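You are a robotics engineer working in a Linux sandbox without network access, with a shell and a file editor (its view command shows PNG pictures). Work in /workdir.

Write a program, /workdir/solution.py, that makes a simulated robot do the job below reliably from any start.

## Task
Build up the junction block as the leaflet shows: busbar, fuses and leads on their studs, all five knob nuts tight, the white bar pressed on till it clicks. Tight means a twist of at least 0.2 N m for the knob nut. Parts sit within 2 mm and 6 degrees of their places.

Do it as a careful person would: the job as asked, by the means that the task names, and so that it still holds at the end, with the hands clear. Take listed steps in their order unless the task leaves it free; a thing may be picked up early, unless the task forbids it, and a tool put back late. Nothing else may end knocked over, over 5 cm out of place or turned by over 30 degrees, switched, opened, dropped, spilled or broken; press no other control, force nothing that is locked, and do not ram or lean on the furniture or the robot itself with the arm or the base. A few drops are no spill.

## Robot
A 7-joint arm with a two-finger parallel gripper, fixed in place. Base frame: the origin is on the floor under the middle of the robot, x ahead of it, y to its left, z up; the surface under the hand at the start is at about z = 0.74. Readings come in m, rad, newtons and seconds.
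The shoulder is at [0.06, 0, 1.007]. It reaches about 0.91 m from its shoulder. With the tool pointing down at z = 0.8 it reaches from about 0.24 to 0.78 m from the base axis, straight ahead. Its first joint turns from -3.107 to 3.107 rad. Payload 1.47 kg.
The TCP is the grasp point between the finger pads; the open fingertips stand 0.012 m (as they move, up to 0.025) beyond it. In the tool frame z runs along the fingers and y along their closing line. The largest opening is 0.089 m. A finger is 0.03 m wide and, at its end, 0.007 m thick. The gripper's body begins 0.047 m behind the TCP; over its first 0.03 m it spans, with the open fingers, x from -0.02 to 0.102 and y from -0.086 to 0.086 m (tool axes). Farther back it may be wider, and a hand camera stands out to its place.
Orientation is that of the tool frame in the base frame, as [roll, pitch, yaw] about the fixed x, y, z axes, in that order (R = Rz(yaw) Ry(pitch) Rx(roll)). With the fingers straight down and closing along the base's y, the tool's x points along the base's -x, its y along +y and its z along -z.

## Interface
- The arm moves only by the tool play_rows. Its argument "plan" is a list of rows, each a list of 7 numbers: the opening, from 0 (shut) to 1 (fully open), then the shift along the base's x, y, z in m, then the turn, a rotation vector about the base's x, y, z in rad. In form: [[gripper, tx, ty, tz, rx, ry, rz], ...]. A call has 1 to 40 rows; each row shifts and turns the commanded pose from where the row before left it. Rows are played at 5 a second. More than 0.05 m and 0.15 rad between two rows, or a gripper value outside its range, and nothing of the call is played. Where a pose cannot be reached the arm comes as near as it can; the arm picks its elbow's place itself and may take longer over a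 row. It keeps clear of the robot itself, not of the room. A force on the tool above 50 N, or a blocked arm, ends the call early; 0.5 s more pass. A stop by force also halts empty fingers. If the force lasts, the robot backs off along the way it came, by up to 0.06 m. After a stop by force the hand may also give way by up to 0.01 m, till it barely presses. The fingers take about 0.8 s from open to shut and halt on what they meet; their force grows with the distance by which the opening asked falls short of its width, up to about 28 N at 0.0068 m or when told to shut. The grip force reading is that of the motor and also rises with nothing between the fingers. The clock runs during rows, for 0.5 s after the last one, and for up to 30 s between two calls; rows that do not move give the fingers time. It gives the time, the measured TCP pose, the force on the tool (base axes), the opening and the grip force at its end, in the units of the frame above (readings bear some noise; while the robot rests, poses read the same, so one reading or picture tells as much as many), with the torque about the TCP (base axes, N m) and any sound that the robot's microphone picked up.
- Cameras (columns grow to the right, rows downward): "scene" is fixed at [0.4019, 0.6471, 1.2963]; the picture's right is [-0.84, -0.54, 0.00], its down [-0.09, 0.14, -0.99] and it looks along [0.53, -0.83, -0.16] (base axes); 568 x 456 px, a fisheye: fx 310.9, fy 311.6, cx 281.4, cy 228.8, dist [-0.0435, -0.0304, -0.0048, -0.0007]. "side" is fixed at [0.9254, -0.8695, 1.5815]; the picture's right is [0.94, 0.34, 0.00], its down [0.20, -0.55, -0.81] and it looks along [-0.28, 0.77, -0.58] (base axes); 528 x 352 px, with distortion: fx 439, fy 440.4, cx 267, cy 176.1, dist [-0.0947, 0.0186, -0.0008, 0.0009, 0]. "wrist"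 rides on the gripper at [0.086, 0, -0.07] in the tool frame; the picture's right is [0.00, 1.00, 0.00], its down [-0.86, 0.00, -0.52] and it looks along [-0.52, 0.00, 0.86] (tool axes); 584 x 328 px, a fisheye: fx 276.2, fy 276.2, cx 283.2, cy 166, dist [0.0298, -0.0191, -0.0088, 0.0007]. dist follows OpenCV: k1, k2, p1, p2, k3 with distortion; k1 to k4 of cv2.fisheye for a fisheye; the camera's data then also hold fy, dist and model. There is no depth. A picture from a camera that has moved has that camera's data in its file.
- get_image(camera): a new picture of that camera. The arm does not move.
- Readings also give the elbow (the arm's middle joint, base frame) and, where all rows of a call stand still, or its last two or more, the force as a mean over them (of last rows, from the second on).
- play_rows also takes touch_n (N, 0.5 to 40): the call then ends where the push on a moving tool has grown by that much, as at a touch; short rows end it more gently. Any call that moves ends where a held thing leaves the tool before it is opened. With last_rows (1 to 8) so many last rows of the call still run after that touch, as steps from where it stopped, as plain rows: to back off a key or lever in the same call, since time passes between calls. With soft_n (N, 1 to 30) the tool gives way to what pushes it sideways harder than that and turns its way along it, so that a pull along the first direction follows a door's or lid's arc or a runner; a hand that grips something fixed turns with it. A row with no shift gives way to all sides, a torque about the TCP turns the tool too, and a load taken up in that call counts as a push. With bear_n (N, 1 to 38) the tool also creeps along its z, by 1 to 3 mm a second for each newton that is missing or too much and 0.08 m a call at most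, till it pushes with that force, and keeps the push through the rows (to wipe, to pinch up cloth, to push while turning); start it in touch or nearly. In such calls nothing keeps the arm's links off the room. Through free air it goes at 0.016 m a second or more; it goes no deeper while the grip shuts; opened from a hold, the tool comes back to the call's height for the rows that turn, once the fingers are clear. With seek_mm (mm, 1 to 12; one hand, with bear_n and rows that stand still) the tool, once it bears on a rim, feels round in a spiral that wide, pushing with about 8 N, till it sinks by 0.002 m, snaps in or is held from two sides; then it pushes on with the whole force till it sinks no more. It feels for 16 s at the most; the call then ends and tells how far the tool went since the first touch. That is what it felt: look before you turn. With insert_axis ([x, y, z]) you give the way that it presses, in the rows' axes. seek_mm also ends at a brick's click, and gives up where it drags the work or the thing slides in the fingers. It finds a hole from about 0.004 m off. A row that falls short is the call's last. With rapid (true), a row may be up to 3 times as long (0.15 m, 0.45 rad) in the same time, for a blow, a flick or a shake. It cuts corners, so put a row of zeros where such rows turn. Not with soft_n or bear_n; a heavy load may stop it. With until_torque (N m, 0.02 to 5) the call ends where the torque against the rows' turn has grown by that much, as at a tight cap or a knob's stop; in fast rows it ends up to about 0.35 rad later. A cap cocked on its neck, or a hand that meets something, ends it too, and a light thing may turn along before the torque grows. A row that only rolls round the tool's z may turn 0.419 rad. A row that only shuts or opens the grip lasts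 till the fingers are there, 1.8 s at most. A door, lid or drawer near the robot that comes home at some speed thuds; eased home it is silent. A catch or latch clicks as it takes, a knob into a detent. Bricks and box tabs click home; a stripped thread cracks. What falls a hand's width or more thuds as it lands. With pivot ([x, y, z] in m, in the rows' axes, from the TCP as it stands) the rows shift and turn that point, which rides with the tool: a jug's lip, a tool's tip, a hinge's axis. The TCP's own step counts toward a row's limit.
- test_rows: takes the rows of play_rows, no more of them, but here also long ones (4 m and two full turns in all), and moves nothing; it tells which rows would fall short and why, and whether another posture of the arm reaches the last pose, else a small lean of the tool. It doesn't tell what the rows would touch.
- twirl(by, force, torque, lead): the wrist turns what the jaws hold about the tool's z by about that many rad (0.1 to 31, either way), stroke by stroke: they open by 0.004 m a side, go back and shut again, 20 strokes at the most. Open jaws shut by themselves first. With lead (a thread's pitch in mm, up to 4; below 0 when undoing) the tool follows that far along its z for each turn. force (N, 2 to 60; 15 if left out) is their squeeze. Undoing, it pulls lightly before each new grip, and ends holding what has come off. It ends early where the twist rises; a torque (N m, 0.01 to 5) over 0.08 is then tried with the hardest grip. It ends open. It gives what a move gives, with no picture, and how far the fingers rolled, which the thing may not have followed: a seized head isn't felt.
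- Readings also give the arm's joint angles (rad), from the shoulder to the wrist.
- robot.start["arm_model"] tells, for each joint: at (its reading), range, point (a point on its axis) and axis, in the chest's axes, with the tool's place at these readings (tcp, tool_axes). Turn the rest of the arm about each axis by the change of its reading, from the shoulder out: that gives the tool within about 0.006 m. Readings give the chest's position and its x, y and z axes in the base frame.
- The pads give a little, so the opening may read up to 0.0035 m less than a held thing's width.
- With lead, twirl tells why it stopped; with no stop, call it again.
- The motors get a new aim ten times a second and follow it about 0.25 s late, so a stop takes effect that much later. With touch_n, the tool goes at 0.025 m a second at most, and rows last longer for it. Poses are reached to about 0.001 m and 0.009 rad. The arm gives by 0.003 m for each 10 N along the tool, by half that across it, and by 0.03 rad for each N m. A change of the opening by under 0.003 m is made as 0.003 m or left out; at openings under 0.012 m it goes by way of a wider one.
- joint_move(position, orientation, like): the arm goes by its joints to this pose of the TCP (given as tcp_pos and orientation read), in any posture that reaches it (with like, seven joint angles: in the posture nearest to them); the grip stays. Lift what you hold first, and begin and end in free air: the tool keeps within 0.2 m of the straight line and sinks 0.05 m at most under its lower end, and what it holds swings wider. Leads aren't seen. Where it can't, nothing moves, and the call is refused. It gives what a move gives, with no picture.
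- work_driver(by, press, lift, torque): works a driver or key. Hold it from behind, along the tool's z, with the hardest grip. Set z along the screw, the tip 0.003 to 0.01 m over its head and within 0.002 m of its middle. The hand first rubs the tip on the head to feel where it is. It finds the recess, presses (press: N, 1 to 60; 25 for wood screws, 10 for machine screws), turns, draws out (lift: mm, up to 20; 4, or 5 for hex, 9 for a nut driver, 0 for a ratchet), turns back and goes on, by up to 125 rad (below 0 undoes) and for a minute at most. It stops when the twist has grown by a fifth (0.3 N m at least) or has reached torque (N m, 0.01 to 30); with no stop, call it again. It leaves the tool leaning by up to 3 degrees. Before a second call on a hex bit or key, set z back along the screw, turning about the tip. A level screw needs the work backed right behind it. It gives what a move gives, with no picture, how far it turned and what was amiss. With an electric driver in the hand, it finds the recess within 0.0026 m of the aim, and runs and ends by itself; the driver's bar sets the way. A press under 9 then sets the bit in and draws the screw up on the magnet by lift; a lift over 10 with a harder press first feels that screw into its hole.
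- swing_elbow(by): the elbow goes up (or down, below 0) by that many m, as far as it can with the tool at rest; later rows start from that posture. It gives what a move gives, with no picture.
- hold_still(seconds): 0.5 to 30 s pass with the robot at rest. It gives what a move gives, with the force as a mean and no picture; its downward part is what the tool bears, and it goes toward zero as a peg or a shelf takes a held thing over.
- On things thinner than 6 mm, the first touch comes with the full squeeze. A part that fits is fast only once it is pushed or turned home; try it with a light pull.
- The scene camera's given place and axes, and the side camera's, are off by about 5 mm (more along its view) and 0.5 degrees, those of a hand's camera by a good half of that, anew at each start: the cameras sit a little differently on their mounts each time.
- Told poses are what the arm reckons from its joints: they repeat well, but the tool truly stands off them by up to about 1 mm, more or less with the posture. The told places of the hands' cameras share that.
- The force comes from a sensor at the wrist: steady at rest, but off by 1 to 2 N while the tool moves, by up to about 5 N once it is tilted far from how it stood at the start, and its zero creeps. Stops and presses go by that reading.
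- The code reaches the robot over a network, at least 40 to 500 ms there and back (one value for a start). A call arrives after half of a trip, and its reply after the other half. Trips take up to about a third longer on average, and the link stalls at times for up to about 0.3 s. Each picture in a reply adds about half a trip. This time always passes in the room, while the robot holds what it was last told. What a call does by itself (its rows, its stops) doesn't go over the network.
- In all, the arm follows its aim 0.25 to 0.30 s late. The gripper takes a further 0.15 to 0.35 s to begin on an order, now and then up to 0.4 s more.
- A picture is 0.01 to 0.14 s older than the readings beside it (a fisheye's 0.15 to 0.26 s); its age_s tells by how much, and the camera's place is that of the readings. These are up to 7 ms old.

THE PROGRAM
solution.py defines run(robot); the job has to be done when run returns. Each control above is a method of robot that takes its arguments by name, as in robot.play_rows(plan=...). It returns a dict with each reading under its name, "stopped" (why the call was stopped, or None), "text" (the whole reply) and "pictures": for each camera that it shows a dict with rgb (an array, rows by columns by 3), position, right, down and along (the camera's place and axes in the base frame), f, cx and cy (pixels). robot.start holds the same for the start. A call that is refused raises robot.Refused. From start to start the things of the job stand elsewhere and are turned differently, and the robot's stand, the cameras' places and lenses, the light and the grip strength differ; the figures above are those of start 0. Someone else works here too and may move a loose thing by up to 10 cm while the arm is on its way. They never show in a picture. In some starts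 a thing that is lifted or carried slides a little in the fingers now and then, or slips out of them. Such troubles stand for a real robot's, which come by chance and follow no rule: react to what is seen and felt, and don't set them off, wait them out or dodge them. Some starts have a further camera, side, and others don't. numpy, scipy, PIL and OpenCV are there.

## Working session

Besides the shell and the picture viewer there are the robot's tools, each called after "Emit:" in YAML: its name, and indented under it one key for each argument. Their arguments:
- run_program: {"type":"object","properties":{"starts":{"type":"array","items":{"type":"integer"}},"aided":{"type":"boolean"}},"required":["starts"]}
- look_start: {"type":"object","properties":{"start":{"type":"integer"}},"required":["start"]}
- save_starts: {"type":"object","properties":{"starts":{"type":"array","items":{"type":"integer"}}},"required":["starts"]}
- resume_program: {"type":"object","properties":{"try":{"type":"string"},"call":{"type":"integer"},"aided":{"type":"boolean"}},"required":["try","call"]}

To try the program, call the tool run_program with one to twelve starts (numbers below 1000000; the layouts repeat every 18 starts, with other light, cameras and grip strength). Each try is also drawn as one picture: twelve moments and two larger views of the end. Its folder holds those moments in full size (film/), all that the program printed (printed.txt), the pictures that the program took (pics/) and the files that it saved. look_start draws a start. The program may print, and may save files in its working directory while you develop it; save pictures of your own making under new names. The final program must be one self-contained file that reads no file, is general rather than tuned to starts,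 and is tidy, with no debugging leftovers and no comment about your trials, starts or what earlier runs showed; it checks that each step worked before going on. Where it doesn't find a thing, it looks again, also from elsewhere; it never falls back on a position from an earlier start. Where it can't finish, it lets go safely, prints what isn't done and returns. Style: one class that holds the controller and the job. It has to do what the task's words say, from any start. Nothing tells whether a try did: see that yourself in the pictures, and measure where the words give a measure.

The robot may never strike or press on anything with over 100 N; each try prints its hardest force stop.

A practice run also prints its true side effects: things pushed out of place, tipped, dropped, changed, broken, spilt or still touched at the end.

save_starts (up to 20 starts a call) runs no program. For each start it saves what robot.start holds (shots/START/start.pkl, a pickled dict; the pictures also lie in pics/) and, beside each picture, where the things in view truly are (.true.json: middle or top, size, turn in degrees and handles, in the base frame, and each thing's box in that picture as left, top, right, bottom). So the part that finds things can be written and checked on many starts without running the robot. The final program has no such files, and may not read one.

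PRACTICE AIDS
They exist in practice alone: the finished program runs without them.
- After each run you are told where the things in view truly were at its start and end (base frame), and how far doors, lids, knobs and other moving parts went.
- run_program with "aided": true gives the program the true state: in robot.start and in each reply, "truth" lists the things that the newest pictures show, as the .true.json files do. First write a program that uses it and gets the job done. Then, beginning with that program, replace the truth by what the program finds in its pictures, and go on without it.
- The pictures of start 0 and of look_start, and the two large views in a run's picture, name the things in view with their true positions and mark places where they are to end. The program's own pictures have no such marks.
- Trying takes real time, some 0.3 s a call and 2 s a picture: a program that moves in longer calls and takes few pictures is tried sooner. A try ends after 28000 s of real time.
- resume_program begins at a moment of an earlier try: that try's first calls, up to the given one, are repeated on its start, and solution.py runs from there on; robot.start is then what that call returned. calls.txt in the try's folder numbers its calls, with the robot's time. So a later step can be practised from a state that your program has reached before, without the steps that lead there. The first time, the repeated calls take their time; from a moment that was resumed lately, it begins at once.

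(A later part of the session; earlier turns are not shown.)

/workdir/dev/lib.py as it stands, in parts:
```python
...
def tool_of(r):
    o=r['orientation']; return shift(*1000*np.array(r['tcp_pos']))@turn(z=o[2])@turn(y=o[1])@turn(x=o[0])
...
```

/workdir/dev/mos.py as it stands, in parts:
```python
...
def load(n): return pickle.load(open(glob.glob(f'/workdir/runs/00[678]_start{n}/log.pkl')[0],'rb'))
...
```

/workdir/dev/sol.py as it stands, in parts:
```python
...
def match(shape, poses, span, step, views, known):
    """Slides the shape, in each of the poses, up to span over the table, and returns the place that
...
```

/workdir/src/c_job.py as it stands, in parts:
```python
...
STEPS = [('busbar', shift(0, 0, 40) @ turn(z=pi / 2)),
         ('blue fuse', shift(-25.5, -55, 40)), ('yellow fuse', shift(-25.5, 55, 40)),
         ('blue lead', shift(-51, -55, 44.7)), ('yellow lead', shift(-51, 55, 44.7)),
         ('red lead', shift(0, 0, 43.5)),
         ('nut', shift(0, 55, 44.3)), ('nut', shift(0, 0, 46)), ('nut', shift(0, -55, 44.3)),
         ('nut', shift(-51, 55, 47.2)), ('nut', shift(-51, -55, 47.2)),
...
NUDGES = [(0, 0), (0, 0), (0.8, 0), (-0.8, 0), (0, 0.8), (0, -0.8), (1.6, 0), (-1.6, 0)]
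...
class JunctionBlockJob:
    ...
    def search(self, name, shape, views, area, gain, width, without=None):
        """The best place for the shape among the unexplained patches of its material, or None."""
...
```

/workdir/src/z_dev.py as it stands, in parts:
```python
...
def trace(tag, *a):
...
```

```bash
cd /workdir/runs; head -20 011_start5/trace.txt | cut -c1-250; echo; for s in 6 4 8 10 16; do echo == $s; grep -E "inspect|reference|left the tool|PRINT" 011_start$s/trace.txt | grep -v "move ended" | awk '/reference/{r=$0; sub(/.*reference/,"",r); sub(/\|.*\]\]/,"",r); next} /inspect/{l=$0; gsub(/ \| \[[^]]*\]\]/,"&",l); print l " REF" r; next} {print}' | cut -c1-230 | sed 's/stopped in row.*measured one//' | head -24; done
```

```text
#40 test_rows row 6 (row 6: the arm is stretched; short by 0.02 m and 0.0 rad; another posture of the arm reaches the last pose)
#41 test_rows row 6 (row 6: the arm is stretched; short by 0.02 m and 0.0 rad; another posture of the arm reaches the last pose)
#42 test_rows row 6 (row 6: the arm is stretched; short by 0.02 m and 0.0 rad; another posture of the arm reaches the last pose)
#43 test_rows row 6 (row 6: the arm is stretched; short by 0.02 m and 0.0 rad; another posture of the arm reaches the last pose)
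#44 test_rows row 6 (row 6: the arm is stretched; short by 0.02 m and 0.0 rad; another posture of the arm reaches the last pose)
#45 test_rows row 6 (row 6: the arm is stretched; short by 0.02 m and 0.0 rad; another posture of the arm reaches the last pose)
#46 test_rows row 6 (row 6: the arm is stretched; short by 0.02 m and 0.0 rad; another posture of the arm reaches the last pose)
Traceback (most recent call last):
  File "solution.py", line 1360, in run
    job.run()
    ~~~~~~~^^
  File "solution.py", line 1264, in run
    self.install(*self.to_do[0])
    ~~~~~~~~~~~~^^^^^^^^^^^^^^^^
  File "solution.py", line 1226, in install
    part = self.next_part(name)
  File "solution.py", line 1217, in next_part
    self.find_parts(self.look_around())
    ~~~~~~~~~~~~~~~^^^^^^^^^^^^^^^^^^^^
  File "solution.py", line 838, in find_parts

== 6
#55 t=102 !! play_rows  [] [0.5702, -0.1899, 0.8393] 0.0
#74 t=129 inspect [-0.1 0.4 0.0 | [-0.   0.  -0.1]] 0.27 [-8.9 0.4 0.5 | [-0.1  1.9 -0.5]] 0.41 px 16.1 w=20.1 TRUE [-5.9  0.8 -2.4] tilt 13 REF [0.1 -0.0 0.0  0.29  w=20.1 TRUE [-4.6 -0.7 -2.2] tilt 13
#78 t=133 inspect [-0.2 0.2 -0.0 | [-0. -0. -0.]] 0.50 [0.5 0.4 -1.3 | [0.1 1.6 0.2]] 0.62 px 2.2 w=20.1 TRUE [ 3.1 -0.3 -2.4] tilt 12 REF [0.1 -0.0 0.0  0.29  w=20.1 TRUE [-4.6 -0.7 -2.2] tilt 13
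#82 t=137 inspect [0.2 -0.0 0.0 | [0. 0. 0.]] 0.53 [0.7 0.1 -1.1 | [0.1 1.6 0.2]] 0.64 px 1.9 w=20.1 TRUE [ 3.   0.3 -3.5] tilt 12 REF [0.1 -0.0 0.0  0.29  w=20.1 TRUE [-4.6 -0.7 -2.2] tilt 13
#86 t=141 inspect [-0.1 -0.1 0.0 | [0.  0.  0.1]] 0.55 [0.5 -0.0 -1.0 | [0.1 1.4 0.2]] 0.63 px 1.6 w=20.1 TRUE [ 3.8 -0.2 -3.2] tilt 12 REF [0.1 -0.0 0.0  0.29  w=20.1 TRUE [-4.6 -0.7 -2.2] tilt 13
#90 t=145 inspect [-0.1 -0.0 0.0 | [0. 0. 0.]] 0.57 [0.7 0.1 -1.1 | [0.1 1.3 0.2]] 0.66 px 1.4 w=20.1 TRUE [ 3.3  0.  -2.5] tilt 12 REF [0.1 -0.0 0.0  0.29  w=20.1 TRUE [-4.6 -0.7 -2.2] tilt 13
#94 t=149 inspect [-0.1 0.3 0.0 | [-0.  0. -0.]] 0.50 [0.9 0.5 -1.3 | [0.1 1.5 0.2]] 0.58 px 2.0 w=20.1 TRUE [ 3.5 -0.5 -2.7] tilt 12 REF [0.1 -0.0 0.0  0.29  w=20.1 TRUE [-4.6 -0.7 -2.2] tilt 13
#98 t=153 inspect [0.2 -0.0 0.0 | [0.  0.  0.3]] 0.61 [0.9 -0.2 -1.2 | [0.  1.3 0.2]] 0.65 px 1.4 w=20.1 TRUE [ 4.1 -0.2 -3.3] tilt 12 REF [0.1 -0.0 0.0  0.29  w=20.1 TRUE [-4.6 -0.7 -2.2] tilt 13
#102 t=157 inspect [0.4 -0.1 -0.0 | [ 0.  -0.1  0.1]] 0.59 [0.2 -0.3 -1.4 | [-0.   1.2 -0.1]] 0.63 px 1.6 w=20.1 TRUE [ 3.5 -0.8 -3.2] tilt 12 REF [0.1 -0.0 0.0  0.29  w=20.1 TRUE [-4.6 -0.7 -2.2] tilt 13
#127 t=193 inspect [0.2 0.5 -0.0 | [-0.  -0.1  0. ]] 0.76 [1.0 0.5 -0.8 | [-0.2 -0.1 -0. ]] 0.79 px 1.8 w=20.1 TRUE [ 0.6  0.5 -0.4] tilt 0 REF [-0.5 0.2 -0.0  0.58  w=20.1 TRUE [ 0.2  0.5 -1.1] tilt 0
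#131 t=196 inspect [-0.1 -0.0 -0.0 | [-0.  -0.1 -0. ]] 0.75 [0.7 -0.0 -0.8 | [-0.   0.1 -0.1]] 0.80 px 1.0 w=20.1 TRUE [ 0.6 -0.7 -0.7] tilt 0 REF [-0.5 0.2 -0.0  0.58  w=20.1 TRUE [ 0.2  0.5 -1.1] tilt 0
#135 t=200 inspect [0.2 -0.1 -0.0 | [ 0.  -0.1  0. ]] 0.73 [1.0 -0.1 -0.7 | [ 0.   0.1 -0. ]] 0.79 px 1.3 w=20.1 TRUE [ 1.1 -0.5 -0.6] tilt 0 REF [-0.5 0.2 -0.0  0.58  w=20.1 TRUE [ 0.2  0.5 -1.1] tilt 0
#157 t=231 inspect [-0.4 -0.2 -0.0 | [ 0.  -0.1 -0. ]] 0.53 [0.8 -0.2 -1.4 | [-0.   0.2 -0.1]] 0.58 px 0.8 w=18.9 TRUE [ 1.4 -1.2 -0.8] tilt 0 REF [-0.8 0.5 -0.0  0.53  w=18.9 TRUE [ 0.7 -0.6 -0.8] tilt 0
#161 t=235 inspect [-0.0 0.0 -0.0 | [-0.  -0.1 -0. ]] 0.51 [1.1 -0.0 -1.3 | [-0.1  0.2  0. ]] 0.55 px 0.5 w=18.9 TRUE [ 2.5 -1.  -1.4] tilt 0 REF [-0.8 0.5 -0.0  0.53  w=18.9 TRUE [ 0.7 -0.6 -0.8] tilt 0
#165 t=239 inspect [0.2 0.1 -0.0 | [ 0.  -0.1 -0. ]] 0.51 [1.0 0.1 -0.9 | [ 0.1  0.1 -0.2]] 0.55 px 0.6 w=18.9 TRUE [ 2.8 -1.1 -1.2] tilt 0 REF [-0.8 0.5 -0.0  0.53  w=18.9 TRUE [ 0.7 -0.6 -0.8] tilt 0
#169 t=243 inspect [-0.0 -0.0 -0.0 | [-0. -0. -0.]] 0.52 [1.0 -0.0 -1.1 | [-0.1  0.5  0.1]] 0.58 px 0.3 w=18.9 TRUE [ 2.  -1.2 -0.3] tilt 0 REF [-0.8 0.5 -0.0  0.53  w=18.9 TRUE [ 0.7 -0.6 -0.8] tilt 0
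#191 t=273 inspect [-0.2 -0.0 -0.0 | [ 0.  -0.1  0. ]] 0.62 [0.4 -0.0 -0.7 | [ 0.1 -0.2 -0. ]] 0.65 px 0.4 w=18.9 TRUE [ 1.6 -0.9 -0.8] tilt 0 REF [-0.8 0.5 -0.0  0.58  w=19.2 TRUE [ 0.8 -0.3 -0.8] tilt 0
#195 t=277 inspect [0.0 0.1 -0.0 | [ 0.  -0.1  0. ]] 0.60 [0.6 0.1 -0.6 | [ 0.1 -0.1 -0. ]] 0.63 px 0.4 w=18.9 TRUE [ 1.3 -1.  -0.9] tilt 0 REF [-0.8 0.5 -0.0  0.58  w=19.2 TRUE [ 0.8 -0.3 -0.8] tilt 0
#199 t=281 inspect [0.2 0.0 -0.0 | [-0.  -0.1  0. ]] 0.60 [0.7 0.0 -0.7 | [ 0.1 -0.2 -0. ]] 0.63 px 0.5 w=18.9 TRUE [ 1.5 -1.4 -0.7] tilt 0 REF [-0.8 0.5 -0.0  0.58  w=19.2 TRUE [ 0.8 -0.3 -0.8] tilt 0
#203 t=285 inspect [0.1 -0.1 -0.0 | [ 0.  -0.1  0. ]] 0.63 [0.4 -0.1 -0.4 | [ 0.1 -0.2 -0. ]] 0.65 px 0.3 w=18.9 TRUE [ 1.8 -1.4 -0.7] tilt 0 REF [-0.8 0.5 -0.0  0.58  w=19.2 TRUE [ 0.8 -0.3 -0.8] tilt 0
#222 t=310 !! play_rows  [] [0.4457, 0.3362, 0.8017] 0.0
#241 t=338 inspect [-1.1 0.4 -0.0 | [-0.   0.1 -0. ]] 0.48 [-1.1 0.4 -0.2 | [-0.1  0.2 -0. ]] 0.51 px 1.8 w=12.8 TRUE [-0.3 -0.9  0. ] tilt 0 REF [-0.2 -0.0 -0.0  0.49  w=12.8 TRUE [ 0.9  0.3 -0.1] tilt 0
#245 t=342 inspect [-0.3 -0.0 -0.0 | [ 0. -0.  0.]] 0.50 [0.1 -0.1 -0.8 | [ 0.   0.4 -0. ]] 0.53 px 0.7 w=12.8 TRUE [ 1.3 -1.2 -0.7] tilt 0 REF [-0.2 -0.0 -0.0  0.49  w=12.8 TRUE [ 0.9  0.3 -0.1] tilt 0
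#249 t=347 inspect [0.2 -0.0 -0.0 | [ 0. -0.  0.]] 0.50 [0.7 -0.1 -1.3 | [0.  0.8 0. ]] 0.50 px 0.5 w=12.8 TRUE [ 1.1 -0.5 -0.5] tilt 0 REF [-0.2 -0.0 -0.0  0.49  w=12.8 TRUE [ 0.9  0.3 -0.1] tilt 0
== 4
#56 t=120 inspect [-0.3 0.1 0.0 | [ 0. -0.  0.]] 0.66 [-2.3 0.0 1.7 | [ 0.  -0.5  0. ]] 0.76 px 2.9 w=19.9 TRUE [-0.2 -0.  -0.5] tilt 1 REF [0.3 0.1 -0.0  0.65  w=19.9 TRUE [ 0.3 -0.2 -1.4] tilt 0
#78 t=154 inspect [0.0 0.2 -0.0 | [ 0.  -0.1  0.1]] 0.62 [0.9 0.2 -0.8 | [0.1 0.  0.2]] 0.67 px 0.6 w=18.9 TRUE [ 0.9  0.2 -1.1] tilt 0 REF [-0.2 0.6 -0.0  0.52  w=18.9 TRUE [ 0.9 -0.1 -1.1] tilt 0
#82 t=160 inspect [-0.1 -0.3 -0.0 | [ 0.  -0.1  0. ]] 0.63 [1.0 -0.2 -1.1 | [0.2 0.2 0.1]] 0.67 px 0.6 w=18.9 TRUE [ 1.1 -0.6 -1.6] tilt 0 REF [-0.2 0.6 -0.0  0.52  w=18.9 TRUE [ 0.9 -0.1 -1.1] tilt 0
#86 t=165 inspect [-0.1 -0.5 -0.0 | [ 0. -0.  0.]] 0.65 [0.7 -0.5 -0.8 | [0.3 0.2 0.1]] 0.64 px 1.1 w=18.9 TRUE [ 0.7 -0.3 -1.2] tilt 1 REF [-0.2 0.6 -0.0  0.52  w=18.9 TRUE [ 0.9 -0.1 -1.1] tilt 0
#90 t=170 inspect [0.2 0.0 -0.0 | [ 0.  -0.1  0. ]] 0.65 [0.6 0.0 -0.3 | [ 0.1 -0.1  0.1]] 0.68 px 0.4 w=18.9 TRUE [ 0.7  0.1 -0.5] tilt 0 REF [-0.2 0.6 -0.0  0.52  w=18.9 TRUE [ 0.9 -0.1 -1.1] tilt 0
#112 t=205 inspect [0.3 -0.1 0.0 | [-0. -0.  0.]] 0.30 [1.4 0.1 1.8 | [-0.1 -0.4  0.2]] 0.63 px 4.7 w=18.9 TRUE [ 1.1 -0.   1.3] tilt 0 REF [-0.6 0.3 -0.0  0.61  w=18.9 TRUE [ 0.8 -0.3 -1.1] tilt 0
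#153 t=276 inspect [0.1 0.3 -0.0 | [-0.  -0.1  0.1]] 0.44 [1.1 0.4 -1.6 | [0.1 0.7 0.2]] 0.50 px 0.8 w=12.8 TRUE [ 0.4  0.7 -1. ] tilt 0 REF [-0.2 -0.1 -0.0  0.51  w=12.8 TRUE [ 0.4  0.  -0.4] tilt 0
#194 t=350 inspect [-0.2 0.6 -0.0 | [-0.  -0.  -0.1]] 0.38 [0.4 0.7 -1.8 | [ 0.2 -0.5  0.1]] 0.43 px 2.8 w=12.8 TRUE [ 0.9  1.  -0.3] tilt 3 REF [-0.3 -0.5 0.0  0.51  w=12.8 TRUE [-0.3  0.1 -0.4] tilt 0
#198 t=355 inspect [-0.3 0.1 -0.0 | [ 0.  -0.   0.1]] 0.45 [-0.6 0.2 0.3 | [-0.1  2.5  0.2]] 0.49 px 3.3 w=12.8 TRUE [ 0.9 -0.5 -0.2] tilt 3 REF [-0.3 -0.5 0.0  0.51  w=12.8 TRUE [-0.3  0.1 -0.4] tilt 0
#202 t=361 inspect [0.1 0.0 -0.0 | [-0.  -0.1  0.1]] 0.46 [4.2 -0.1 4.1 | [ 0.  -1.9  0. ]] 0.48 px 10.1 w=12.8 TRUE [ 1.7 -0.2 -0.3] tilt 3 REF [-0.3 -0.5 0.0  0.51  w=12.8 TRUE [-0.3  0.1 -0.4] tilt 0
#206 t=366 inspect [-0.2 -0.1 -0.0 | [ 0.  -0.1  0. ]] 0.47 [0.8 -0.1 -2.0 | [-0.   0.8  0. ]] 0.51 px 1.2 w=12.8 TRUE [ 1.2 -0.1 -0.1] tilt 3 REF [-0.3 -0.5 0.0  0.51  w=12.8 TRUE [-0.3  0.1 -0.4] tilt 0
#210 t=372 inspect [-0.0 -0.0 -0.0 | [ 0.  -0.1  0. ]] 0.44 [1.1 -0.1 -2.4 | [-0.   0.9 -0. ]] 0.49 px 1.2 w=12.8 TRUE [ 1.4  0.5 -0.1] tilt 3 REF [-0.3 -0.5 0.0  0.51  w=12.8 TRUE [-0.3  0.1 -0.4] tilt 0
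#214 t=378 inspect [0.2 -0.0 0.0 | [ 0.   0.1 -0. ]] 0.49 [1.3 -0.0 -2.0 | [-0.   1.4 -0. ]] 0.53 px 0.9 w=12.8 TRUE [1.4 0.4 0.4] tilt 3 REF [-0.3 -0.5 0.0  0.51  w=12.8 TRUE [-0.3  0.1 -0.4] tilt 0
#218 t=383 inspect [-0.1 0.1 -0.0 | [-0. -0.  0.]] 0.49 [1.1 0.1 -2.1 | [0.  1.2 0. ]] 0.51 px 0.9 w=12.8 TRUE [ 0.7 -0.1  0.2] tilt 3 REF [-0.3 -0.5 0.0  0.51  w=12.8 TRUE [-0.3  0.1 -0.4] tilt 0
#222 t=389 inspect [-0.2 0.1 -0.0 | [-0. -0.  0.]] 0.48 [1.0 0.1 -2.3 | [0.  1.3 0. ]] 0.52 px 1.2 w=12.8 TRUE [ 1.3 -0.3 -0.3] tilt 4 REF [-0.3 -0.5 0.0  0.51  w=12.8 TRUE [-0.3  0.1 -0.4] tilt 0
#244 t=425 inspect [-0.0 -0.0 -0.0 | [ 0.  -0.   0.1]] 0.55 [0.5 -0.0 -1.3 | [0.  0.  0.1]] 0.53 px 1.1 w=12.8 TRUE [ 0.5 -0.2 -1.2] tilt 0 REF [0.1 0.2 -0.0  0.43  w=12.8 TRUE [ 0.6 -0.  -0.4] tilt 0
#266 t=460 inspect [-0.0 -0.1 -0.0 | [-0.  0. -0.]] 0.46 [0.4 -0.1 -0.4 | [ 0.2  0.5 -0. ]] 0.48 px 0.4 w=26.5 TRUE [-0.2 -0.3 -0.4] tilt 0 REF [0.1 0.1 -0.0  0.40  w=26.9 TRUE [ 0.6  0.3 -1.1] tilt 0
#322 t=605 inspect [-0.2 -0.1 -0.0 | [0. 0. 0.]] 0.31 [1.3 -0.1 -1.5 | [ 0.   0.6 -0. ]] 0.49 px 0.5 w=27.3 TRUE [ 0.8 -0.6 -1.3] tilt 0 REF [-0.3 0.1 -0.0  0.34  w=27.3 TRUE [ 0.4  0.6 -1.2] tilt 0
#373 t=757 inspect [-1.2 -0.1 -0.0 | [-0. -0. -0.]] 0.36 [0.9 -0.2 -2.1 | [-0.1  1.2 -0.1]] 0.50 px 1.5 w=26.9 TRUE [ 0.4  0.3 -2. ] tilt 0 REF [0.2 -0.2 -0.0  0.30  w=26.9 TRUE [ 0.1 -0.2 -1.1] tilt 0
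#447 t=936 !! play_rows  [] [0.6779, -0.0818, 0.806] 0.0
#510 t=1043 inspect [0.2 -0.2 -0.0 | [ 0.  0. -0.]] 0.45 [0.6 -0.2 -0.3 | [ 0.2  0.7 -0. ]] 0.49 px 0.8 w=26.9 TRUE [ 0.2 -0.  -1.1] tilt 0 REF [-0.5 -0.0 -0.0  0.41  w=26.9 TRUE [-0.1  0.  -1.1] tilt 0
#566 t=1185 inspect [-1.5 -0.2 -0.0 | [-0.  0.  0.]] 0.33 [-0.1 -0.1 -1.5 | [ 0.   0.3 -0. ]] 0.52 px 2.4 w=26.9 TRUE [-0.2  0.3 -1. ] tilt 0 REF [0.1 0.0 -0.0  0.38  w=26.9 TRUE [-0.  -0.  -1.2] tilt 0
#641 t=1366 inspect [-0.6 0.6 -0.0 | [0.  0.  0.2]] 0.73 [-0.7 0.5 -0.7 | [0.5 0.1 0.2]] 0.79 px 2.4 w=16.0 TRUE [-0.2  0.6 -1. ] tilt 0 REF [-0.3 -0.1 -0.0  0.81  w=16.0 TRUE [-0.4  0.1 -0.9] tilt 0
#653 PRINT The junction block is built up.
== 8
#56 t=106 inspect [-0.3 0.1 0.0 | [-0.  0.  0.]] 0.64 [-1.9 0.1 1.3 | [-0.  -0.2 -0. ]] 0.68 px 2.6 w=19.8 TRUE [-0.2 -0.2 -0.6] tilt 0 REF [-0.2 0.3 -0.0  0.63  w=19.8 TRUE [-0.5 -0.1 -0.4] tilt 0
#78 t=136 inspect [0.2 -0.1 0.0 | [ 0. -0.  0.]] 0.21 [1.4 -0.1 1.9 | [ 0.2 -0.2  0.1]] 0.53 px 4.9 w=18.9 TRUE [2.2 0.4 1.3] tilt 0 REF [-1.0 0.2 -0.0  0.45  w=19.2 TRUE [ 1.9  0.  -1.1] tilt 0
#100 t=168 inspect [0.2 -0.3 -0.0 | [-0.  -0.1 -0. ]] 0.56 [0.8 -0.3 -0.8 | [-0.  -0.4 -0.3]] 0.59 px 0.9 w=18.9 TRUE [ 1.1  0.2 -0.6] tilt 0 REF [-0.6 0.5 -0.0  0.56  w=19.2 TRUE [ 0.4  0.  -1.1] tilt 0
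#141 t=228 inspect [-0.2 -0.7 -0.0 | [ 0.  -0.   0.2]] 0.33 [1.1 -0.3 1.3 | [0.1 2.2 0.7]] 0.42 px 5.0 w=12.8 TRUE [ 1.6 -0.7 -1. ] tilt 4 REF [-0.4 0.5 -0.0  0.44  w=12.8 TRUE [-0.2  0.1 -0.4] tilt 0
#145 t=232 inspect [-0.3 -0.0 -0.0 | [-0.  -0.1 -0.3]] 0.39 [-0.8 -0.3 -1.5 | [ 0.1  1.2 -0.5]] 0.46 px 2.6 w=12.8 TRUE [-0.1  0.7 -2.1] tilt 2 REF [-0.4 0.5 -0.0  0.44  w=12.8 TRUE [-0.2  0.1 -0.4] tilt 0
#149 t=237 inspect [0.1 -0.1 -0.0 | [ 0.  -0.1 -0.1]] 0.40 [-0.8 -0.2 -0.7 | [ 0.1  0.8 -0.2]] 0.43 px 1.7 w=12.8 TRUE [ 0.8  0.1 -2.1] tilt 2 REF [-0.4 0.5 -0.0  0.44  w=12.8 TRUE [-0.2  0.1 -0.4] tilt 0
#153 t=242 inspect [-0.2 -0.1 0.0 | [0.  0.2 0. ]] 0.41 [-1.1 -0.3 -2.7 | [-0.1  2.6 -0.1]] 0.44 px 4.0 w=12.8 TRUE [ 0.   0.5 -1.9] tilt 2 REF [-0.4 0.5 -0.0  0.44  w=12.8 TRUE [-0.2  0.1 -0.4] tilt 0
#175 t=274 inspect [0.0 -0.4 -0.0 | [ 0.  -0.1  0.2]] 0.54 [0.7 -0.4 -1.4 | [0.1 0.7 0.2]] 0.57 px 1.1 w=12.8 TRUE [ 0.5  0.8 -0.9] tilt 0 REF [-0.4 -0.1 -0.0  0.57  w=12.8 TRUE [ 0.4  0.5 -0.4] tilt 0
#179 t=278 inspect [0.2 0.3 -0.0 | [ 0.  -0.1  0. ]] 0.53 [0.1 0.3 0.3 | [-0.  -0.3  0. ]] 0.52 px 0.7 w=12.8 TRUE [ 0.4  0.8 -0.3] tilt 0 REF [-0.4 -0.1 -0.0  0.57  w=12.8 TRUE [ 0.4  0.5 -0.4] tilt 0
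#201 t=315 inspect [0.7 -0.4 -0.0 | [ 0.  -0.1 -0. ]] 0.50 [1.3 -0.4 -1.8 | [ 0.1 -0.2 -0.1]] 0.52 px 1.7 w=12.8 TRUE [ 0.9  0.2 -0.7] tilt 0 REF [-0.5 0.4 -0.0  0.42  w=12.8 TRUE [ 0.6 -0.7 -0.4] tilt 0
#205 t=320 inspect [-0.5 -0.1 -0.0 | [ 0. -0. -0.]] 0.50 [-0.7 -0.1 -0.5 | [-0.  -1.4 -0.1]] 0.50 px 3.0 w=12.8 TRUE [ 0.6  0.9 -1.4] tilt 0 REF [-0.5 0.4 -0.0  0.42  w=12.8 TRUE [ 0.6 -0.7 -0.4] tilt 0
#246 t=383 inspect [-0.2 0.1 -0.0 | [-0.  0. -0.]] 0.29 [0.7 0.3 -0.6 | [ 0.1 -5.7  0.1]] 0.32 px 2.0 w=27.2 TRUE [ 0.7 -0.9 -0.3] tilt 0 REF [-0.3 0.1 -0.0  0.28  w=27.2 TRUE [-0.3 -0.3 -1.1] tilt 0
#327 t=547 inspect [-0.4 -0.0 -0.0 | [ 0. -0.  0.]] 0.27 [0.9 0.2 -1.5 | [-0.1  0.4  0. ]] 0.39 px 0.8 w=26.2 TRUE [ 1.1 -0.6 -1.2] tilt 0 REF [-0.6 0.1 -0.0  0.29  w=26.2 TRUE [-0.5  0.7 -1.1] tilt 0
#378 t=683 inspect [0.5 0.1 0.0 | [ 0. -0. -0.]] 0.31 [1.4 0.2 -0.3 | [ 0.  -5.5  0.1]] 0.42 px 1.8 w=27.2 TRUE [ 1.1 -0.2 -1.3] tilt 1 REF [-0.5 0.0 -0.0  0.19  w=27.2 TRUE [ 0.3 -0.5 -1.1] tilt 0
#434 t=811 inspect [0.0 -0.0 -0.0 | [ 0.  0. -0.]] 0.33 [0.9 0.0 -0.8 | [-0.2  0.6  0. ]] 0.41 px 0.4 w=26.2 TRUE [ 0.7 -0.9 -0.6] tilt 0 REF [-0.1 0.0 -0.0  0.26  w=26.2 TRUE [ 1.   0.1 -1.2] tilt 0
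#495 t=945 !! play_rows  [] [0.3722, -0.4862, 0.8299] 0.0
#554 t=1032 inspect [0.4 0.1 0.0 | [-0.  0. -0.]] 0.34 [0.8 0.2 -0.3 | [-0.2  0.6  0. ]] 0.38 px 1.1 w=26.2 TRUE [ 0.5 -1.2 -0.8] tilt 0 REF [-0.1 0.1 -0.0  0.26  w=26.9 TRUE [ 1.3  0.8 -1.1] tilt 0
#607 t=1154 !! play_rows  [] [0.7976, -0.1906, 0.8052] 0.0
#645 t=1213 inspect [0.4 0.8 0.0 | [ 0.1  0.1 -0. ]] 0.78 [0.6 0.8 -0.3 | [0.6 0.3 0. ]] 0.80 px 2.3 w=16.0 TRUE [ 0.1 -0.4 -0.8] tilt 4 REF [-0.1 0.2 0.0  0.76  w=16.0 TRUE [ 1.  -0.3 -0.3] tilt 0
#657 PRINT The junction block is built up.
== 10
#56 t=102 inspect [0.2 0.1 0.0 | [-0.  -0.   0.1]] 0.62 [-1.0 0.1 1.4 | [-0.  -0.6  0.1]] 0.71 px 1.0 w=20.1 TRUE [ 0.3  0.  -1.3] tilt 0 REF [-0.2 0.2 -0.0  0.69  w=20.1 TRUE [-0.7 -0.3 -0.4] tilt 0
#78 t=130 inspect [-0.3 -0.1 -0.0 | [-0.  -0.1  0. ]] 0.62 [0.2 -0.1 -0.6 | [-0.  -0.2  0.1]] 0.63 px 0.7 w=19.4 TRUE [ 0.2  0.7 -1. ] tilt 0 REF [-0.3 0.0 -0.0  0.64  w=19.4 TRUE [-0.7  0.9 -1.1] tilt 0
#82 t=134 inspect [0.5 0.1 -0.0 | [-0.  -0.1 -0. ]] 0.63 [0.8 0.1 -0.4 | [-0.  -0.1  0. ]] 0.64 px 0.7 w=18.6 TRUE [ 0.5  0.2 -1.2] tilt 0 REF [-0.3 0.0 -0.0  0.64  w=19.4 TRUE [-0.7  0.9 -1.1] tilt 0
#86 t=138 inspect [-0.0 -0.1 -0.0 | [-0.  -0.1  0. ]] 0.63 [0.2 -0.2 -0.2 | [ 0.  -0.1  0.1]] 0.63 px 0.4 w=18.6 TRUE [-0.3  0.5 -0.9] tilt 0 REF [-0.3 0.0 -0.0  0.64  w=19.4 TRUE [-0.7  0.9 -1.1] tilt 0
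#90 t=142 inspect [-0.2 0.2 -0.0 | [-0. -0.  0.]] 0.65 [0.1 0.2 -0.3 | [-0.1 -0.1  0. ]] 0.65 px 0.6 w=18.6 TRUE [-0.3  0.9 -0.6] tilt 0 REF [-0.3 0.0 -0.0  0.64  w=19.4 TRUE [-0.7  0.9 -1.1] tilt 0
#112 t=173 inspect [0.6 -0.3 -0.0 | [-0.  -0.1 -0.1]] 0.60 [1.0 -0.3 -0.5 | [-0.  -0.3 -0.1]] 0.61 px 1.1 w=19.4 TRUE [ 0.5 -0.  -1.1] tilt 0 REF [-0.6 0.5 -0.0  0.60  w=19.4 TRUE [ 0.1 -0.4 -1.1] tilt 0
#116 t=177 inspect [0.0 -0.1 -0.0 | [-0.  -0.1 -0. ]] 0.59 [0.6 -0.1 -0.7 | [-0.1 -0.1  0. ]] 0.62 px 0.4 w=19.4 TRUE [ 0.2  0.  -1.7] tilt 0 REF [-0.6 0.5 -0.0  0.60  w=19.4 TRUE [ 0.1 -0.4 -1.1] tilt 0
#120 t=181 inspect [-0.3 -0.1 -0.0 | [-0. -0. -0.]] 0.58 [0.1 -0.1 -0.6 | [-0.1 -0.3 -0. ]] 0.60 px 0.7 w=18.6 TRUE [ 0.1  0.1 -1.4] tilt 0 REF [-0.6 0.5 -0.0  0.60  w=19.4 TRUE [ 0.1 -0.4 -1.1] tilt 0
#124 t=185 inspect [-0.1 -0.0 -0.0 | [-0.  -0.1  0. ]] 0.59 [0.5 -0.1 -0.7 | [-0.1 -0.2  0.1]] 0.63 px 0.4 w=18.6 TRUE [ 0.8  0.6 -1. ] tilt 1 REF [-0.6 0.5 -0.0  0.60  w=19.4 TRUE [ 0.1 -0.4 -1.1] tilt 0
#146 t=217 inspect [1.0 -0.4 0.0 | [0.  0.  0.1]] 0.50 [1.8 -0.4 -1.4 | [0.1 0.8 0.1]] 0.50 px 1.7 w=12.9 TRUE [ 0.8  0.7 -0.9] tilt 0 REF [-0.1 0.1 -0.0  0.50  w=12.9 TRUE [ 0.6 -0.6 -0.4] tilt 0
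#187 t=277 inspect [1.3 -0.2 0.0 | [ 0. -0.  0.]] 0.54 [2.4 -0.2 -2.0 | [-0.   1.1  0.1]] 0.56 px 1.5 w=12.9 TRUE [ 1.4  0.8 -0.6] tilt 1 REF [-0.2 0.1 -0.0  0.52  w=12.9 TRUE [ 0.2 -0.7 -0.4] tilt 0
#209 t=306 inspect [-0.3 -0.2 -0.0 | [-0. -0.  0.]] 0.43 [2.2 -0.2 -0.2 | [-0.  -1.2 -0. ]] 0.51 px 3.5 w=12.9 TRUE [ 2.  -0.2 -1. ] tilt 0 REF [1.1 0.2 0.0  0.38  w=12.9 TRUE [ 3.1  0.1 -0.5] tilt 0
#231 t=339 inspect [-0.3 0.2 -0.0 | [-0.  0. -0.]] 0.34 [2.0 0.2 -2.1 | [-0.1  1.9  0.1]] 0.42 px 1.0 w=27.0 TRUE [-0.2  0.1 -1.2] tilt 0 REF [0.1 -0.2 -0.0  0.22  w=27.0 TRUE [ 0.7  0.4 -1.1] tilt 0
#287 t=465 inspect [-0.2 -0.0 0.0 | [-0. -0.  0.]] 0.18 [-4.8 0.1 2.7 | [-0.1 -2.7 -0. ]] 0.39 px 4.1 w=27.0 TRUE [-0.7 -0.2 -0.5] tilt 1 REF [0.4 -0.2 0.0  0.29  w=27.0 TRUE [-0.2  0.3 -1.1] tilt 1
#309 t=497 inspect [-1.0 0.0 -0.0 | [0. 0. 0.]] 0.30 [0.8 0.2 -1.8 | [0.1 0.9 0. ]] 0.43 px 1.3 w=27.0 TRUE [-0.6 -0.1 -1.7] tilt 0 REF [-0.2 -0.0 -0.0  0.38  w=27.0 TRUE [-0.   0.5 -1.2] tilt 0
#360 t=636 inspect [-0.3 0.2 -0.0 | [-0.  0. -0.]] 0.29 [-4.2 0.1 3.3 | [-0.1 -2.6 -0.1]] 0.39 px 2.4 w=27.4 TRUE [-0.4 -0.1 -0.9] tilt 0 REF [0.2 -0.2 -0.0  0.29  w=27.4 TRUE [ 0.9 -0.  -1.2] tilt 0
#416 t=761 inspect [-1.2 -0.0 -0.0 | [-0.  0.  0.]] 0.33 [-2.4 0.0 1.4 | [ 0.  -6.5 -0. ]] 0.42 px 3.1 w=27.4 TRUE [-0.3 -0.7 -1.2] tilt 0 REF [-0.1 -0.1 -0.0  0.32  w=27.4 TRUE [-0.3  0.  -1.1] tilt 0
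#438 t=793 inspect [-0.9 -0.1 -0.0 | [0. 0. 0.]] 0.38 [-1.0 -0.1 0.4 | [ 0. -6.  0.]] 0.42 px 2.5 w=26.2 TRUE [-0.4  0.1 -1.1] tilt 0 REF [-0.1 0.1 -0.0  0.39  w=26.2 TRUE [-0.3  0.  -1.1] tilt 0
#494 t=919 inspect [-1.2 0.0 -0.0 | [-0.  0.  0.]] 0.29 [-5.2 0.0 3.5 | [-0.  -3.2  0. ]] 0.39 px 3.7 w=26.2 TRUE [-0.8 -0.1 -0.9] tilt 0 REF [0.1 -0.0 -0.0  0.30  w=26.2 TRUE [ 0.3  0.5 -1.2] tilt 0
#516 t=952 inspect [-0.2 0.0 -0.0 | [0. 0. 0.]] 0.33 [1.1 0.0 -1.3 | [0.  0.7 0. ]] 0.40 px 0.4 w=27.4 TRUE [ 0.4 -0.8 -0.6] tilt 0 REF [-0.4 0.0 -0.0  0.32  w=27.4 TRUE [-0.4  0.6 -1.1] tilt 0
#561 PRINT bar: it cannot be gripped where it lies
#569 PRINT bar: it cannot be gripped where it lies
#577 PRINT bar: it cannot be gripped where it lies
#585 PRINT bar: it cannot be gripped where it lies
== 16
#57 t=103 inspect [0.2 0.0 0.0 | [-0.  0.  0.]] 0.82 [0.2 0.0 0.0 | [-0.  0.  0.]] 0.82 px 0.4 w=20.1 TRUE [ 0.9  1.  -1.2] tilt 0 REF [-0.6 -0.7 -0.0  0.71  w=20.1 TRUE [-0.3 -0.  -0.3] tilt 0
#79 t=131 inspect [0.4 -0.2 0.0 | [ 0.  -0.1 -0. ]] 0.70 [0.4 -0.2 -0.1 | [ 0.1 -0.2 -0. ]] 0.72 px 0.8 w=18.9 TRUE [ 0.5 -0.1 -0.8] tilt 1 REF [-0.3 0.4 -0.0  0.66  w=18.9 TRUE [ 0.5  0.1 -1. ] tilt 0
#101 t=160 inspect [-0.1 0.0 -0.0 | [ 0.  -0.1  0. ]] 0.75 [-0.2 0.0 0.2 | [ 0.  -0.7  0.1]] 0.74 px 0.3 w=18.9 TRUE [-0.2 -0.3 -0.8] tilt 0 REF [-0.4 0.2 -0.0  0.64  w=18.9 TRUE [ 0.3 -0.3 -1. ] tilt 0
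#105 t=164 inspect [-0.1 -0.0 -0.0 | [ 0.  -0.1 -0. ]] 0.76 [-0.1 -0.0 0.1 | [ 0.1 -0.6  0. ]] 0.76 px 0.2 w=18.9 TRUE [ 0.3 -0.2 -1.1] tilt 0 REF [-0.4 0.2 -0.0  0.64  w=18.9 TRUE [ 0.3 -0.3 -1. ] tilt 0
#109 t=168 inspect [0.2 0.1 -0.0 | [ 0.  -0.1  0. ]] 0.71 [0.2 0.1 0.1 | [ 0.1 -0.4  0. ]] 0.73 px 0.4 w=18.9 TRUE [ 0.8 -0.1 -1.2] tilt 0 REF [-0.4 0.2 -0.0  0.64  w=18.9 TRUE [ 0.3 -0.3 -1. ] tilt 0
#113 t=173 inspect [-0.1 -0.2 -0.0 | [ 0.  -0.1  0. ]] 0.73 [-0.0 -0.2 -0.1 | [ 0.1 -0.3  0.1]] 0.73 px 0.5 w=18.9 TRUE [ 0.1 -0.2 -0.7] tilt 0 REF [-0.4 0.2 -0.0  0.64  w=18.9 TRUE [ 0.3 -0.3 -1. ] tilt 0
#154 t=233 inspect [0.2 0.1 0.0 | [ 0.   0.1 -0. ]] 0.36 [1.5 0.2 1.0 | [ 0.   2.9 -0. ]] 0.47 px 5.3 w=12.9 TRUE [ 0.5 -0.5  0.6] tilt 4 REF [-0.6 -0.3 -0.0  0.54  w=12.9 TRUE [ 0.7  0.7 -0.3] tilt 0
#195 t=295 inspect [-0.2 -0.3 -0.0 | [ 0.  -0.1  0. ]] 0.53 [0.1 -0.3 -0.8 | [ 0.  -0.1  0. ]] 0.56 px 1.2 w=12.9 TRUE [-0.6 -0.3 -0.8] tilt 0 REF [0.0 0.3 0.0  0.60  w=12.9 TRUE [-0.2 -0.7 -0.3] tilt 0
#217 t=333 inspect [0.4 0.6 -0.0 | [-0.  -0.  -0.1]] 0.50 [1.7 0.6 -1.4 | [ 0.   0.5 -0.2]] 0.56 px 1.7 w=12.9 TRUE [ 0.7  0.9 -0.4] tilt 0 REF [0.1 -0.5 -0.0  0.52  w=12.9 TRUE [ 1.3  1.  -0.3] tilt 0
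#221 t=338 inspect [0.4 -0.2 -0.0 | [-0. -0.  0.]] 0.55 [0.6 -0.2 -0.6 | [-0.  -0.1  0. ]] 0.57 px 0.7 w=12.9 TRUE [ 0.   0.  -0.3] tilt 0 REF [0.1 -0.5 -0.0  0.52  w=12.9 TRUE [ 1.3  1.  -0.3] tilt 0
#243 t=366 inspect [-0.4 0.0 -0.0 | [-0. -0. -0.]] 0.34 [2.7 -0.2 -2.9 | [-0.1  2.  -0.1]] 0.49 px 1.2 w=26.4 TRUE [ 1.2  0.4 -0.2] tilt 1 REF [-0.2 0.1 -0.0  0.33  w=26.4 TRUE [ 0.6 -0.4 -1. ] tilt 0
#299 t=494 inspect [-0.0 0.0 0.0 | [0.  0.1 0. ]] 0.33 [-0.1 -0.1 0.6 | [ 0.1  2.2 -0. ]] 0.51 px 1.2 w=26.4 TRUE [-1.5  0.5  2.1] tilt 0 REF [0.6 0.2 0.0  0.32  w=26.4 TRUE [-1.1  0.4  2. ] tilt 0
#303 t=498 inspect [0.0 0.0 0.0 | [0. 0. 0.]] 0.31 [0.4 -0.2 0.2 | [ 0.1  2.2 -0. ]] 0.49 px 1.4 w=26.4 TRUE [-0.7  0.2  2.3] tilt 0 REF [0.6 0.2 0.0  0.32  w=26.4 TRUE [-1.1  0.4  2. ] tilt 0
#307 t=502 inspect [-0.3 -0.1 0.0 | [ 0.  0. -0.]] 0.36 [-0.4 -0.1 0.4 | [ 0.1  2.  -0. ]] 0.49 px 0.7 w=26.4 TRUE [-1.3  0.5  2.4] tilt 0 REF [0.6 0.2 0.0  0.32  w=26.4 TRUE [-1.1  0.4  2. ] tilt 0
#311 t=506 inspect [0.1 0.0 0.0 | [0. 0. 0.]] 0.33 [0.2 -0.1 0.4 | [ 0.1  2.  -0. ]] 0.52 px 1.2 w=26.4 TRUE [-1.4 -0.4  2.3] tilt 0 REF [0.6 0.2 0.0  0.32  w=26.4 TRUE [-1.1  0.4  2. ] tilt 0
#315 t=510 inspect [0.7 -0.0 0.0 | [ 0. -0. -0.]] 0.37 [-0.8 -0.1 2.2 | [0.2 0.6 0. ]] 0.49 px 1.9 w=26.4 TRUE [-0.6  0.2  3.1] tilt 0 REF [0.6 0.2 0.0  0.32  w=26.4 TRUE [-1.1  0.4  2. ] tilt 0
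#337 t=542 inspect [-0.3 0.0 -0.0 | [ 0.  0. -0.]] 0.20 [-3.4 0.1 6.0 | [-0.1 -2.6 -0. ]] 0.48 px 2.7 w=26.4 TRUE [0.6 0.7 3. ] tilt 0 REF [-0.7 -0.1 -0.0  0.28  w=26.4 TRUE [-0.4  0.1 -1. ] tilt 0
#359 t=574 inspect [0.2 -0.1 0.0 | [ 0. -0.  0.]] 0.26 [-4.2 0.1 2.3 | [ 0.1 -2.6 -0. ]] 0.50 px 3.8 w=26.4 TRUE [ 0.6  0.4 -1.2] tilt 0 REF [-0.4 -0.0 -0.0  0.33  w=26.4 TRUE [-0.7 -0.2 -1. ] tilt 0
#381 t=606 inspect [-0.0 -0.1 0.0 | [ 0. -0. -0.]] 0.28 [-4.0 -0.0 2.0 | [ 0.  -3.1  0. ]] 0.47 px 4.0 w=26.4 TRUE [ 0.6  0.6 -1.3] tilt 0 REF [0.3 -0.0 -0.0  0.29  w=26.4 TRUE [-0.4 -0.1 -1.1] tilt 0
#403 t=639 inspect [-0.0 -0.0 -0.0 | [-0. -0.  0.]] 0.24 [1.2 -0.1 -2.6 | [-0.1  2.4 -0. ]] 0.50 px 1.6 w=26.4 TRUE [ 0.2  0.4 -0.8] tilt 1 REF [0.3 -0.1 0.0  0.29  w=26.4 TRUE [ 0. -0. -1.] tilt 0
#459 t=760 inspect [-0.5 -0.1 -0.0 | [ 0. -0. -0.]] 0.32 [1.3 0.0 -1.7 | [ 0.   0.7 -0. ]] 0.57 px 0.6 w=26.7 TRUE [ 0.7 -0.4 -0.5] tilt 0 REF [-0.2 0.0 -0.0  0.34  w=26.7 TRUE [ 1.2 -0.3 -1.1] tilt 0
#517 t=887 inspect [-0.1 -0.0 -0.0 | [ 0. -0. -0.]] 0.27 [-1.3 -0.1 -0.0 | [ 0.  -6.6 -0. ]] 0.46 px 3.4 w=27.3 TRUE [ 1.   0.1 -1.4] tilt 0 REF [-0.3 -0.2 -0.0  0.29  w=27.3 TRUE [ 0.2  0.2 -1.1] tilt 0
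#539 t=920 inspect [-0.0 0.1 0.0 | [-0. -0. -0.]] 0.25 [0.6 -0.1 -1.9 | [ 0.2  2.  -0. ]] 0.47 px 1.5 w=26.4 TRUE [ 0.5  0.5 -0.8] tilt 0 REF [-0.0 -0.1 -0.0  0.34  w=27.3 TRUE [-0.3 -0.  -1. ] tilt 0
#594 t=1041 !! play_rows  [] [0.553, 0.2181, 0.8578] 0.0
```

```bash
cd /workdir/dev && cat > ins.py <<'EOF'
from lib import *
import re
rows=[]
for path in sorted(p for a in sys.argv[1:] for p in glob.glob('/workdir/runs/'+a)):
    R=pickle.load(open(path+'/log.pkl','rb')); lines=open(path+'/trace.txt').read().split('\n')
    print(path[-12:],lines[-2][:150])
    name=None
    for l in lines:
        m=re.search(r'identify (\w+( fuse| lead)?) ',l)
        if m: name=m.group(1); k=0
        m=re.match(r'#(\d+) t=\d+ thread short (\S+) block \[(.*?)\] sup (\S+) off \[(.*?)\]',l)
        if m:
            n=int(m.group(1)); T=tool_of(R['log'][n-1][2]); short=float(m.group(2))
            blk=np.array([*map(float,m.group(3).split()),0]); off=np.array([*map(float,m.group(5).split())])
            seat=[s for nm,s in STEPS if nm==name][0]; B=[p for nm,p,d in R['things'] if nm=='block'][0]
            nud=(B@seat)[:3,:3]@[*NUDGES[k],0]; k+=1
            e=(off+nud)@T[:3,:3]; b=blk@T[:3,:3]
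            rows.append((name.split()[-1],short,e[0],e[1],b[0],b[1],path[-2:],n))
for kind in ('busbar','fuse','lead','bar'):
    for ok in (1,0):
        r=[x for x in rows if x[0]==kind and (x[1]<4.5)==ok]
        if r:
            a=np.array([x[1:6] for x in r]); print(kind,'OK ' if ok else 'BAD',len(r),'mean',a.mean(0),'sd',a.std(0))
            if kind in('fuse','lead'): print('   ',' '.join(f'({x[2]:.1f},{x[3]:.1f}|{x[2]+x[4]:.1f},{x[3]+x[5]:.1f})' for x in r))
EOF
python ins.py '011_start[46810]*' 
```

```text
/011_start10 cpu 91.96427384 table 739.1 mount [1.7 -0.8 -2.2 | [0.  0.1 0.1]] block [598.7 -315.2 739.1 | [  0.   0. -45.]]
/011_start16 cpu 87.979527216 table 739.2 mount [-1.6 0.7 -0.7 | [ 0.1  0.1 -0.1]] block [492.7 421.6 739.2 | [-0.  0. 45.]]
s/011_start4 cpu 85.62612435300001 table 739.1 mount [-0.5 -2.4 3.1 | [0.1 0.6 0.4]] block [597.8 -386.0 739.1 | [  0.    0.  -45.3]]
s/011_start6 cpu 86.984036261 table 739.4 mount [-1.4 0.3 1.4 | [ 0.3 -0.2 -0. ]] block [595.3 -0.8 739.4 | [0.  0.  0.1]]
s/011_start8 cpu 97.028019269 table 739.1 mount [1.9 1.9 3.1 | [ 0.1 -0.1 -0.2]] block [633.9 -279.2 739.1 | [  0.    0.  -44.9]]
busbar OK  5 mean [ 2.   -0.44 -0.09  0.29 -0.1 ] sd [1.02 0.6  0.12 0.25 0.17]
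busbar BAD 10 mean [14.25 -1.01 -0.62 -0.18 -0.09] sd [0.6  0.93 0.48 0.24 0.12]
fuse OK  10 mean [ 0.16 -0.33 -0.05 -0.33  0.01] sd [0.81 0.39 0.27 0.2  0.16]
    (-0.2,-0.3|-0.5,-0.3) (-1.1,0.3|-1.4,0.4) (-0.3,0.1|-0.7,-0.0) (-0.6,-0.5|-0.8,-0.5) (-0.2,-0.4|-0.2,-0.7) (0.3,0.1|-0.1,0.1) (-0.6,-0.1|-1.2,-0.0) (-0.5,0.2|-0.7,0.2) (0.3,0.3|-0.3,0.4) (-0.4,-0.2|-0.7,0.1)
fuse BAD 18 mean [13.34  0.21  0.11 -0.26 -0.05] sd [0.61 0.81 0.18 0.28 0.14]
    (-0.3,0.0|-0.4,-0.2) (-0.1,0.1|-0.3,-0.1) (0.7,0.1|0.7,-0.1) (-0.5,-0.2|-0.2,-0.3) (-0.1,-0.0|-0.4,0.0) (1.8,0.1|1.5,0.0) (-0.5,-0.1|-0.9,-0.0) (-0.9,-0.1|-1.2,-0.1) (0.8,0.2|0.7,0.3) (-0.2,0.2|0.0,0.1) (0.7,-0.0|0.8,-0.2) (1.9,0.5|1.8,0.2) (-0.6,0.2|-1.3,0.2) (-0.6,0.1|-1.3,0.0) (-0.1,0.0|-0.8,0.1) (-0.3,0.2|-0.7,0.1) (0.9,0.2|0.5,0.4) (1.1,0.5|0.8,0.7)
lead OK  15 mean [ 0.03 -0.13 -0.   -0.2  -0.04] sd [1.14 0.51 0.3  0.21 0.21]
    (0.1,0.1|0.0,-0.0) (0.5,0.1|0.2,-0.2) (-0.1,-0.0|-0.4,-0.2) (0.3,-0.6|0.2,-0.9) (-0.1,-0.2|-0.2,-0.2) (0.0,0.1|-0.4,-0.2) (0.4,-0.2|0.4,-0.0) (-1.5,0.6|-1.6,0.8) (0.2,-0.3|0.0,-0.2) (-0.3,-0.0|-0.1,0.2) (-0.6,0.5|-0.6,0.3) (0.4,0.1|-0.2,0.2) (-0.8,-0.1|-0.8,0.1) (-0.1,-0.3|-0.5,-0.5) (-0.4,0.2|-1.0,0.3)
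lead BAD 19 mean [10.42  0.47  0.13 -0.06 -0.06] sd [1.32 0.93 0.48 0.2  0.26]
    (0.3,0.3|0.1,0.2) (-0.5,-0.0|-0.6,0.1) (1.1,-0.0|1.2,-0.0) (1.9,-0.0|1.7,0.1) (-0.9,0.4|-1.2,0.5) (0.7,-0.8|0.8,-0.9) (0.5,1.0|0.1,1.0) (2.6,-0.3|2.6,-0.2) (0.8,0.3|1.0,0.5) (0.6,-0.8|0.8,-0.5) (1.3,-0.5|1.4,-0.2) (-0.4,0.5|-0.2,0.1) (-0.1,0.6|0.0,0.1) (1.0,0.7|0.8,0.3) (-0.4,0.7|-0.4,0.7) (-0.9,0.2|-0.8,0.1) (1.5,-0.1|1.6,-0.2) (-0.2,-0.1|-0.4,-0.8) (-0.1,0.4|-0.5,0.3)
bar OK  3 mean [ 1.93 -0.09  0.04 -0.29 -0.21] sd [0.62 0.07 0.22 0.11 0.53]
bar BAD 1 mean [ 5.9  -0.37  0.34  0.18  0.73] sd [0. 0. 0. 0. 0.]
```

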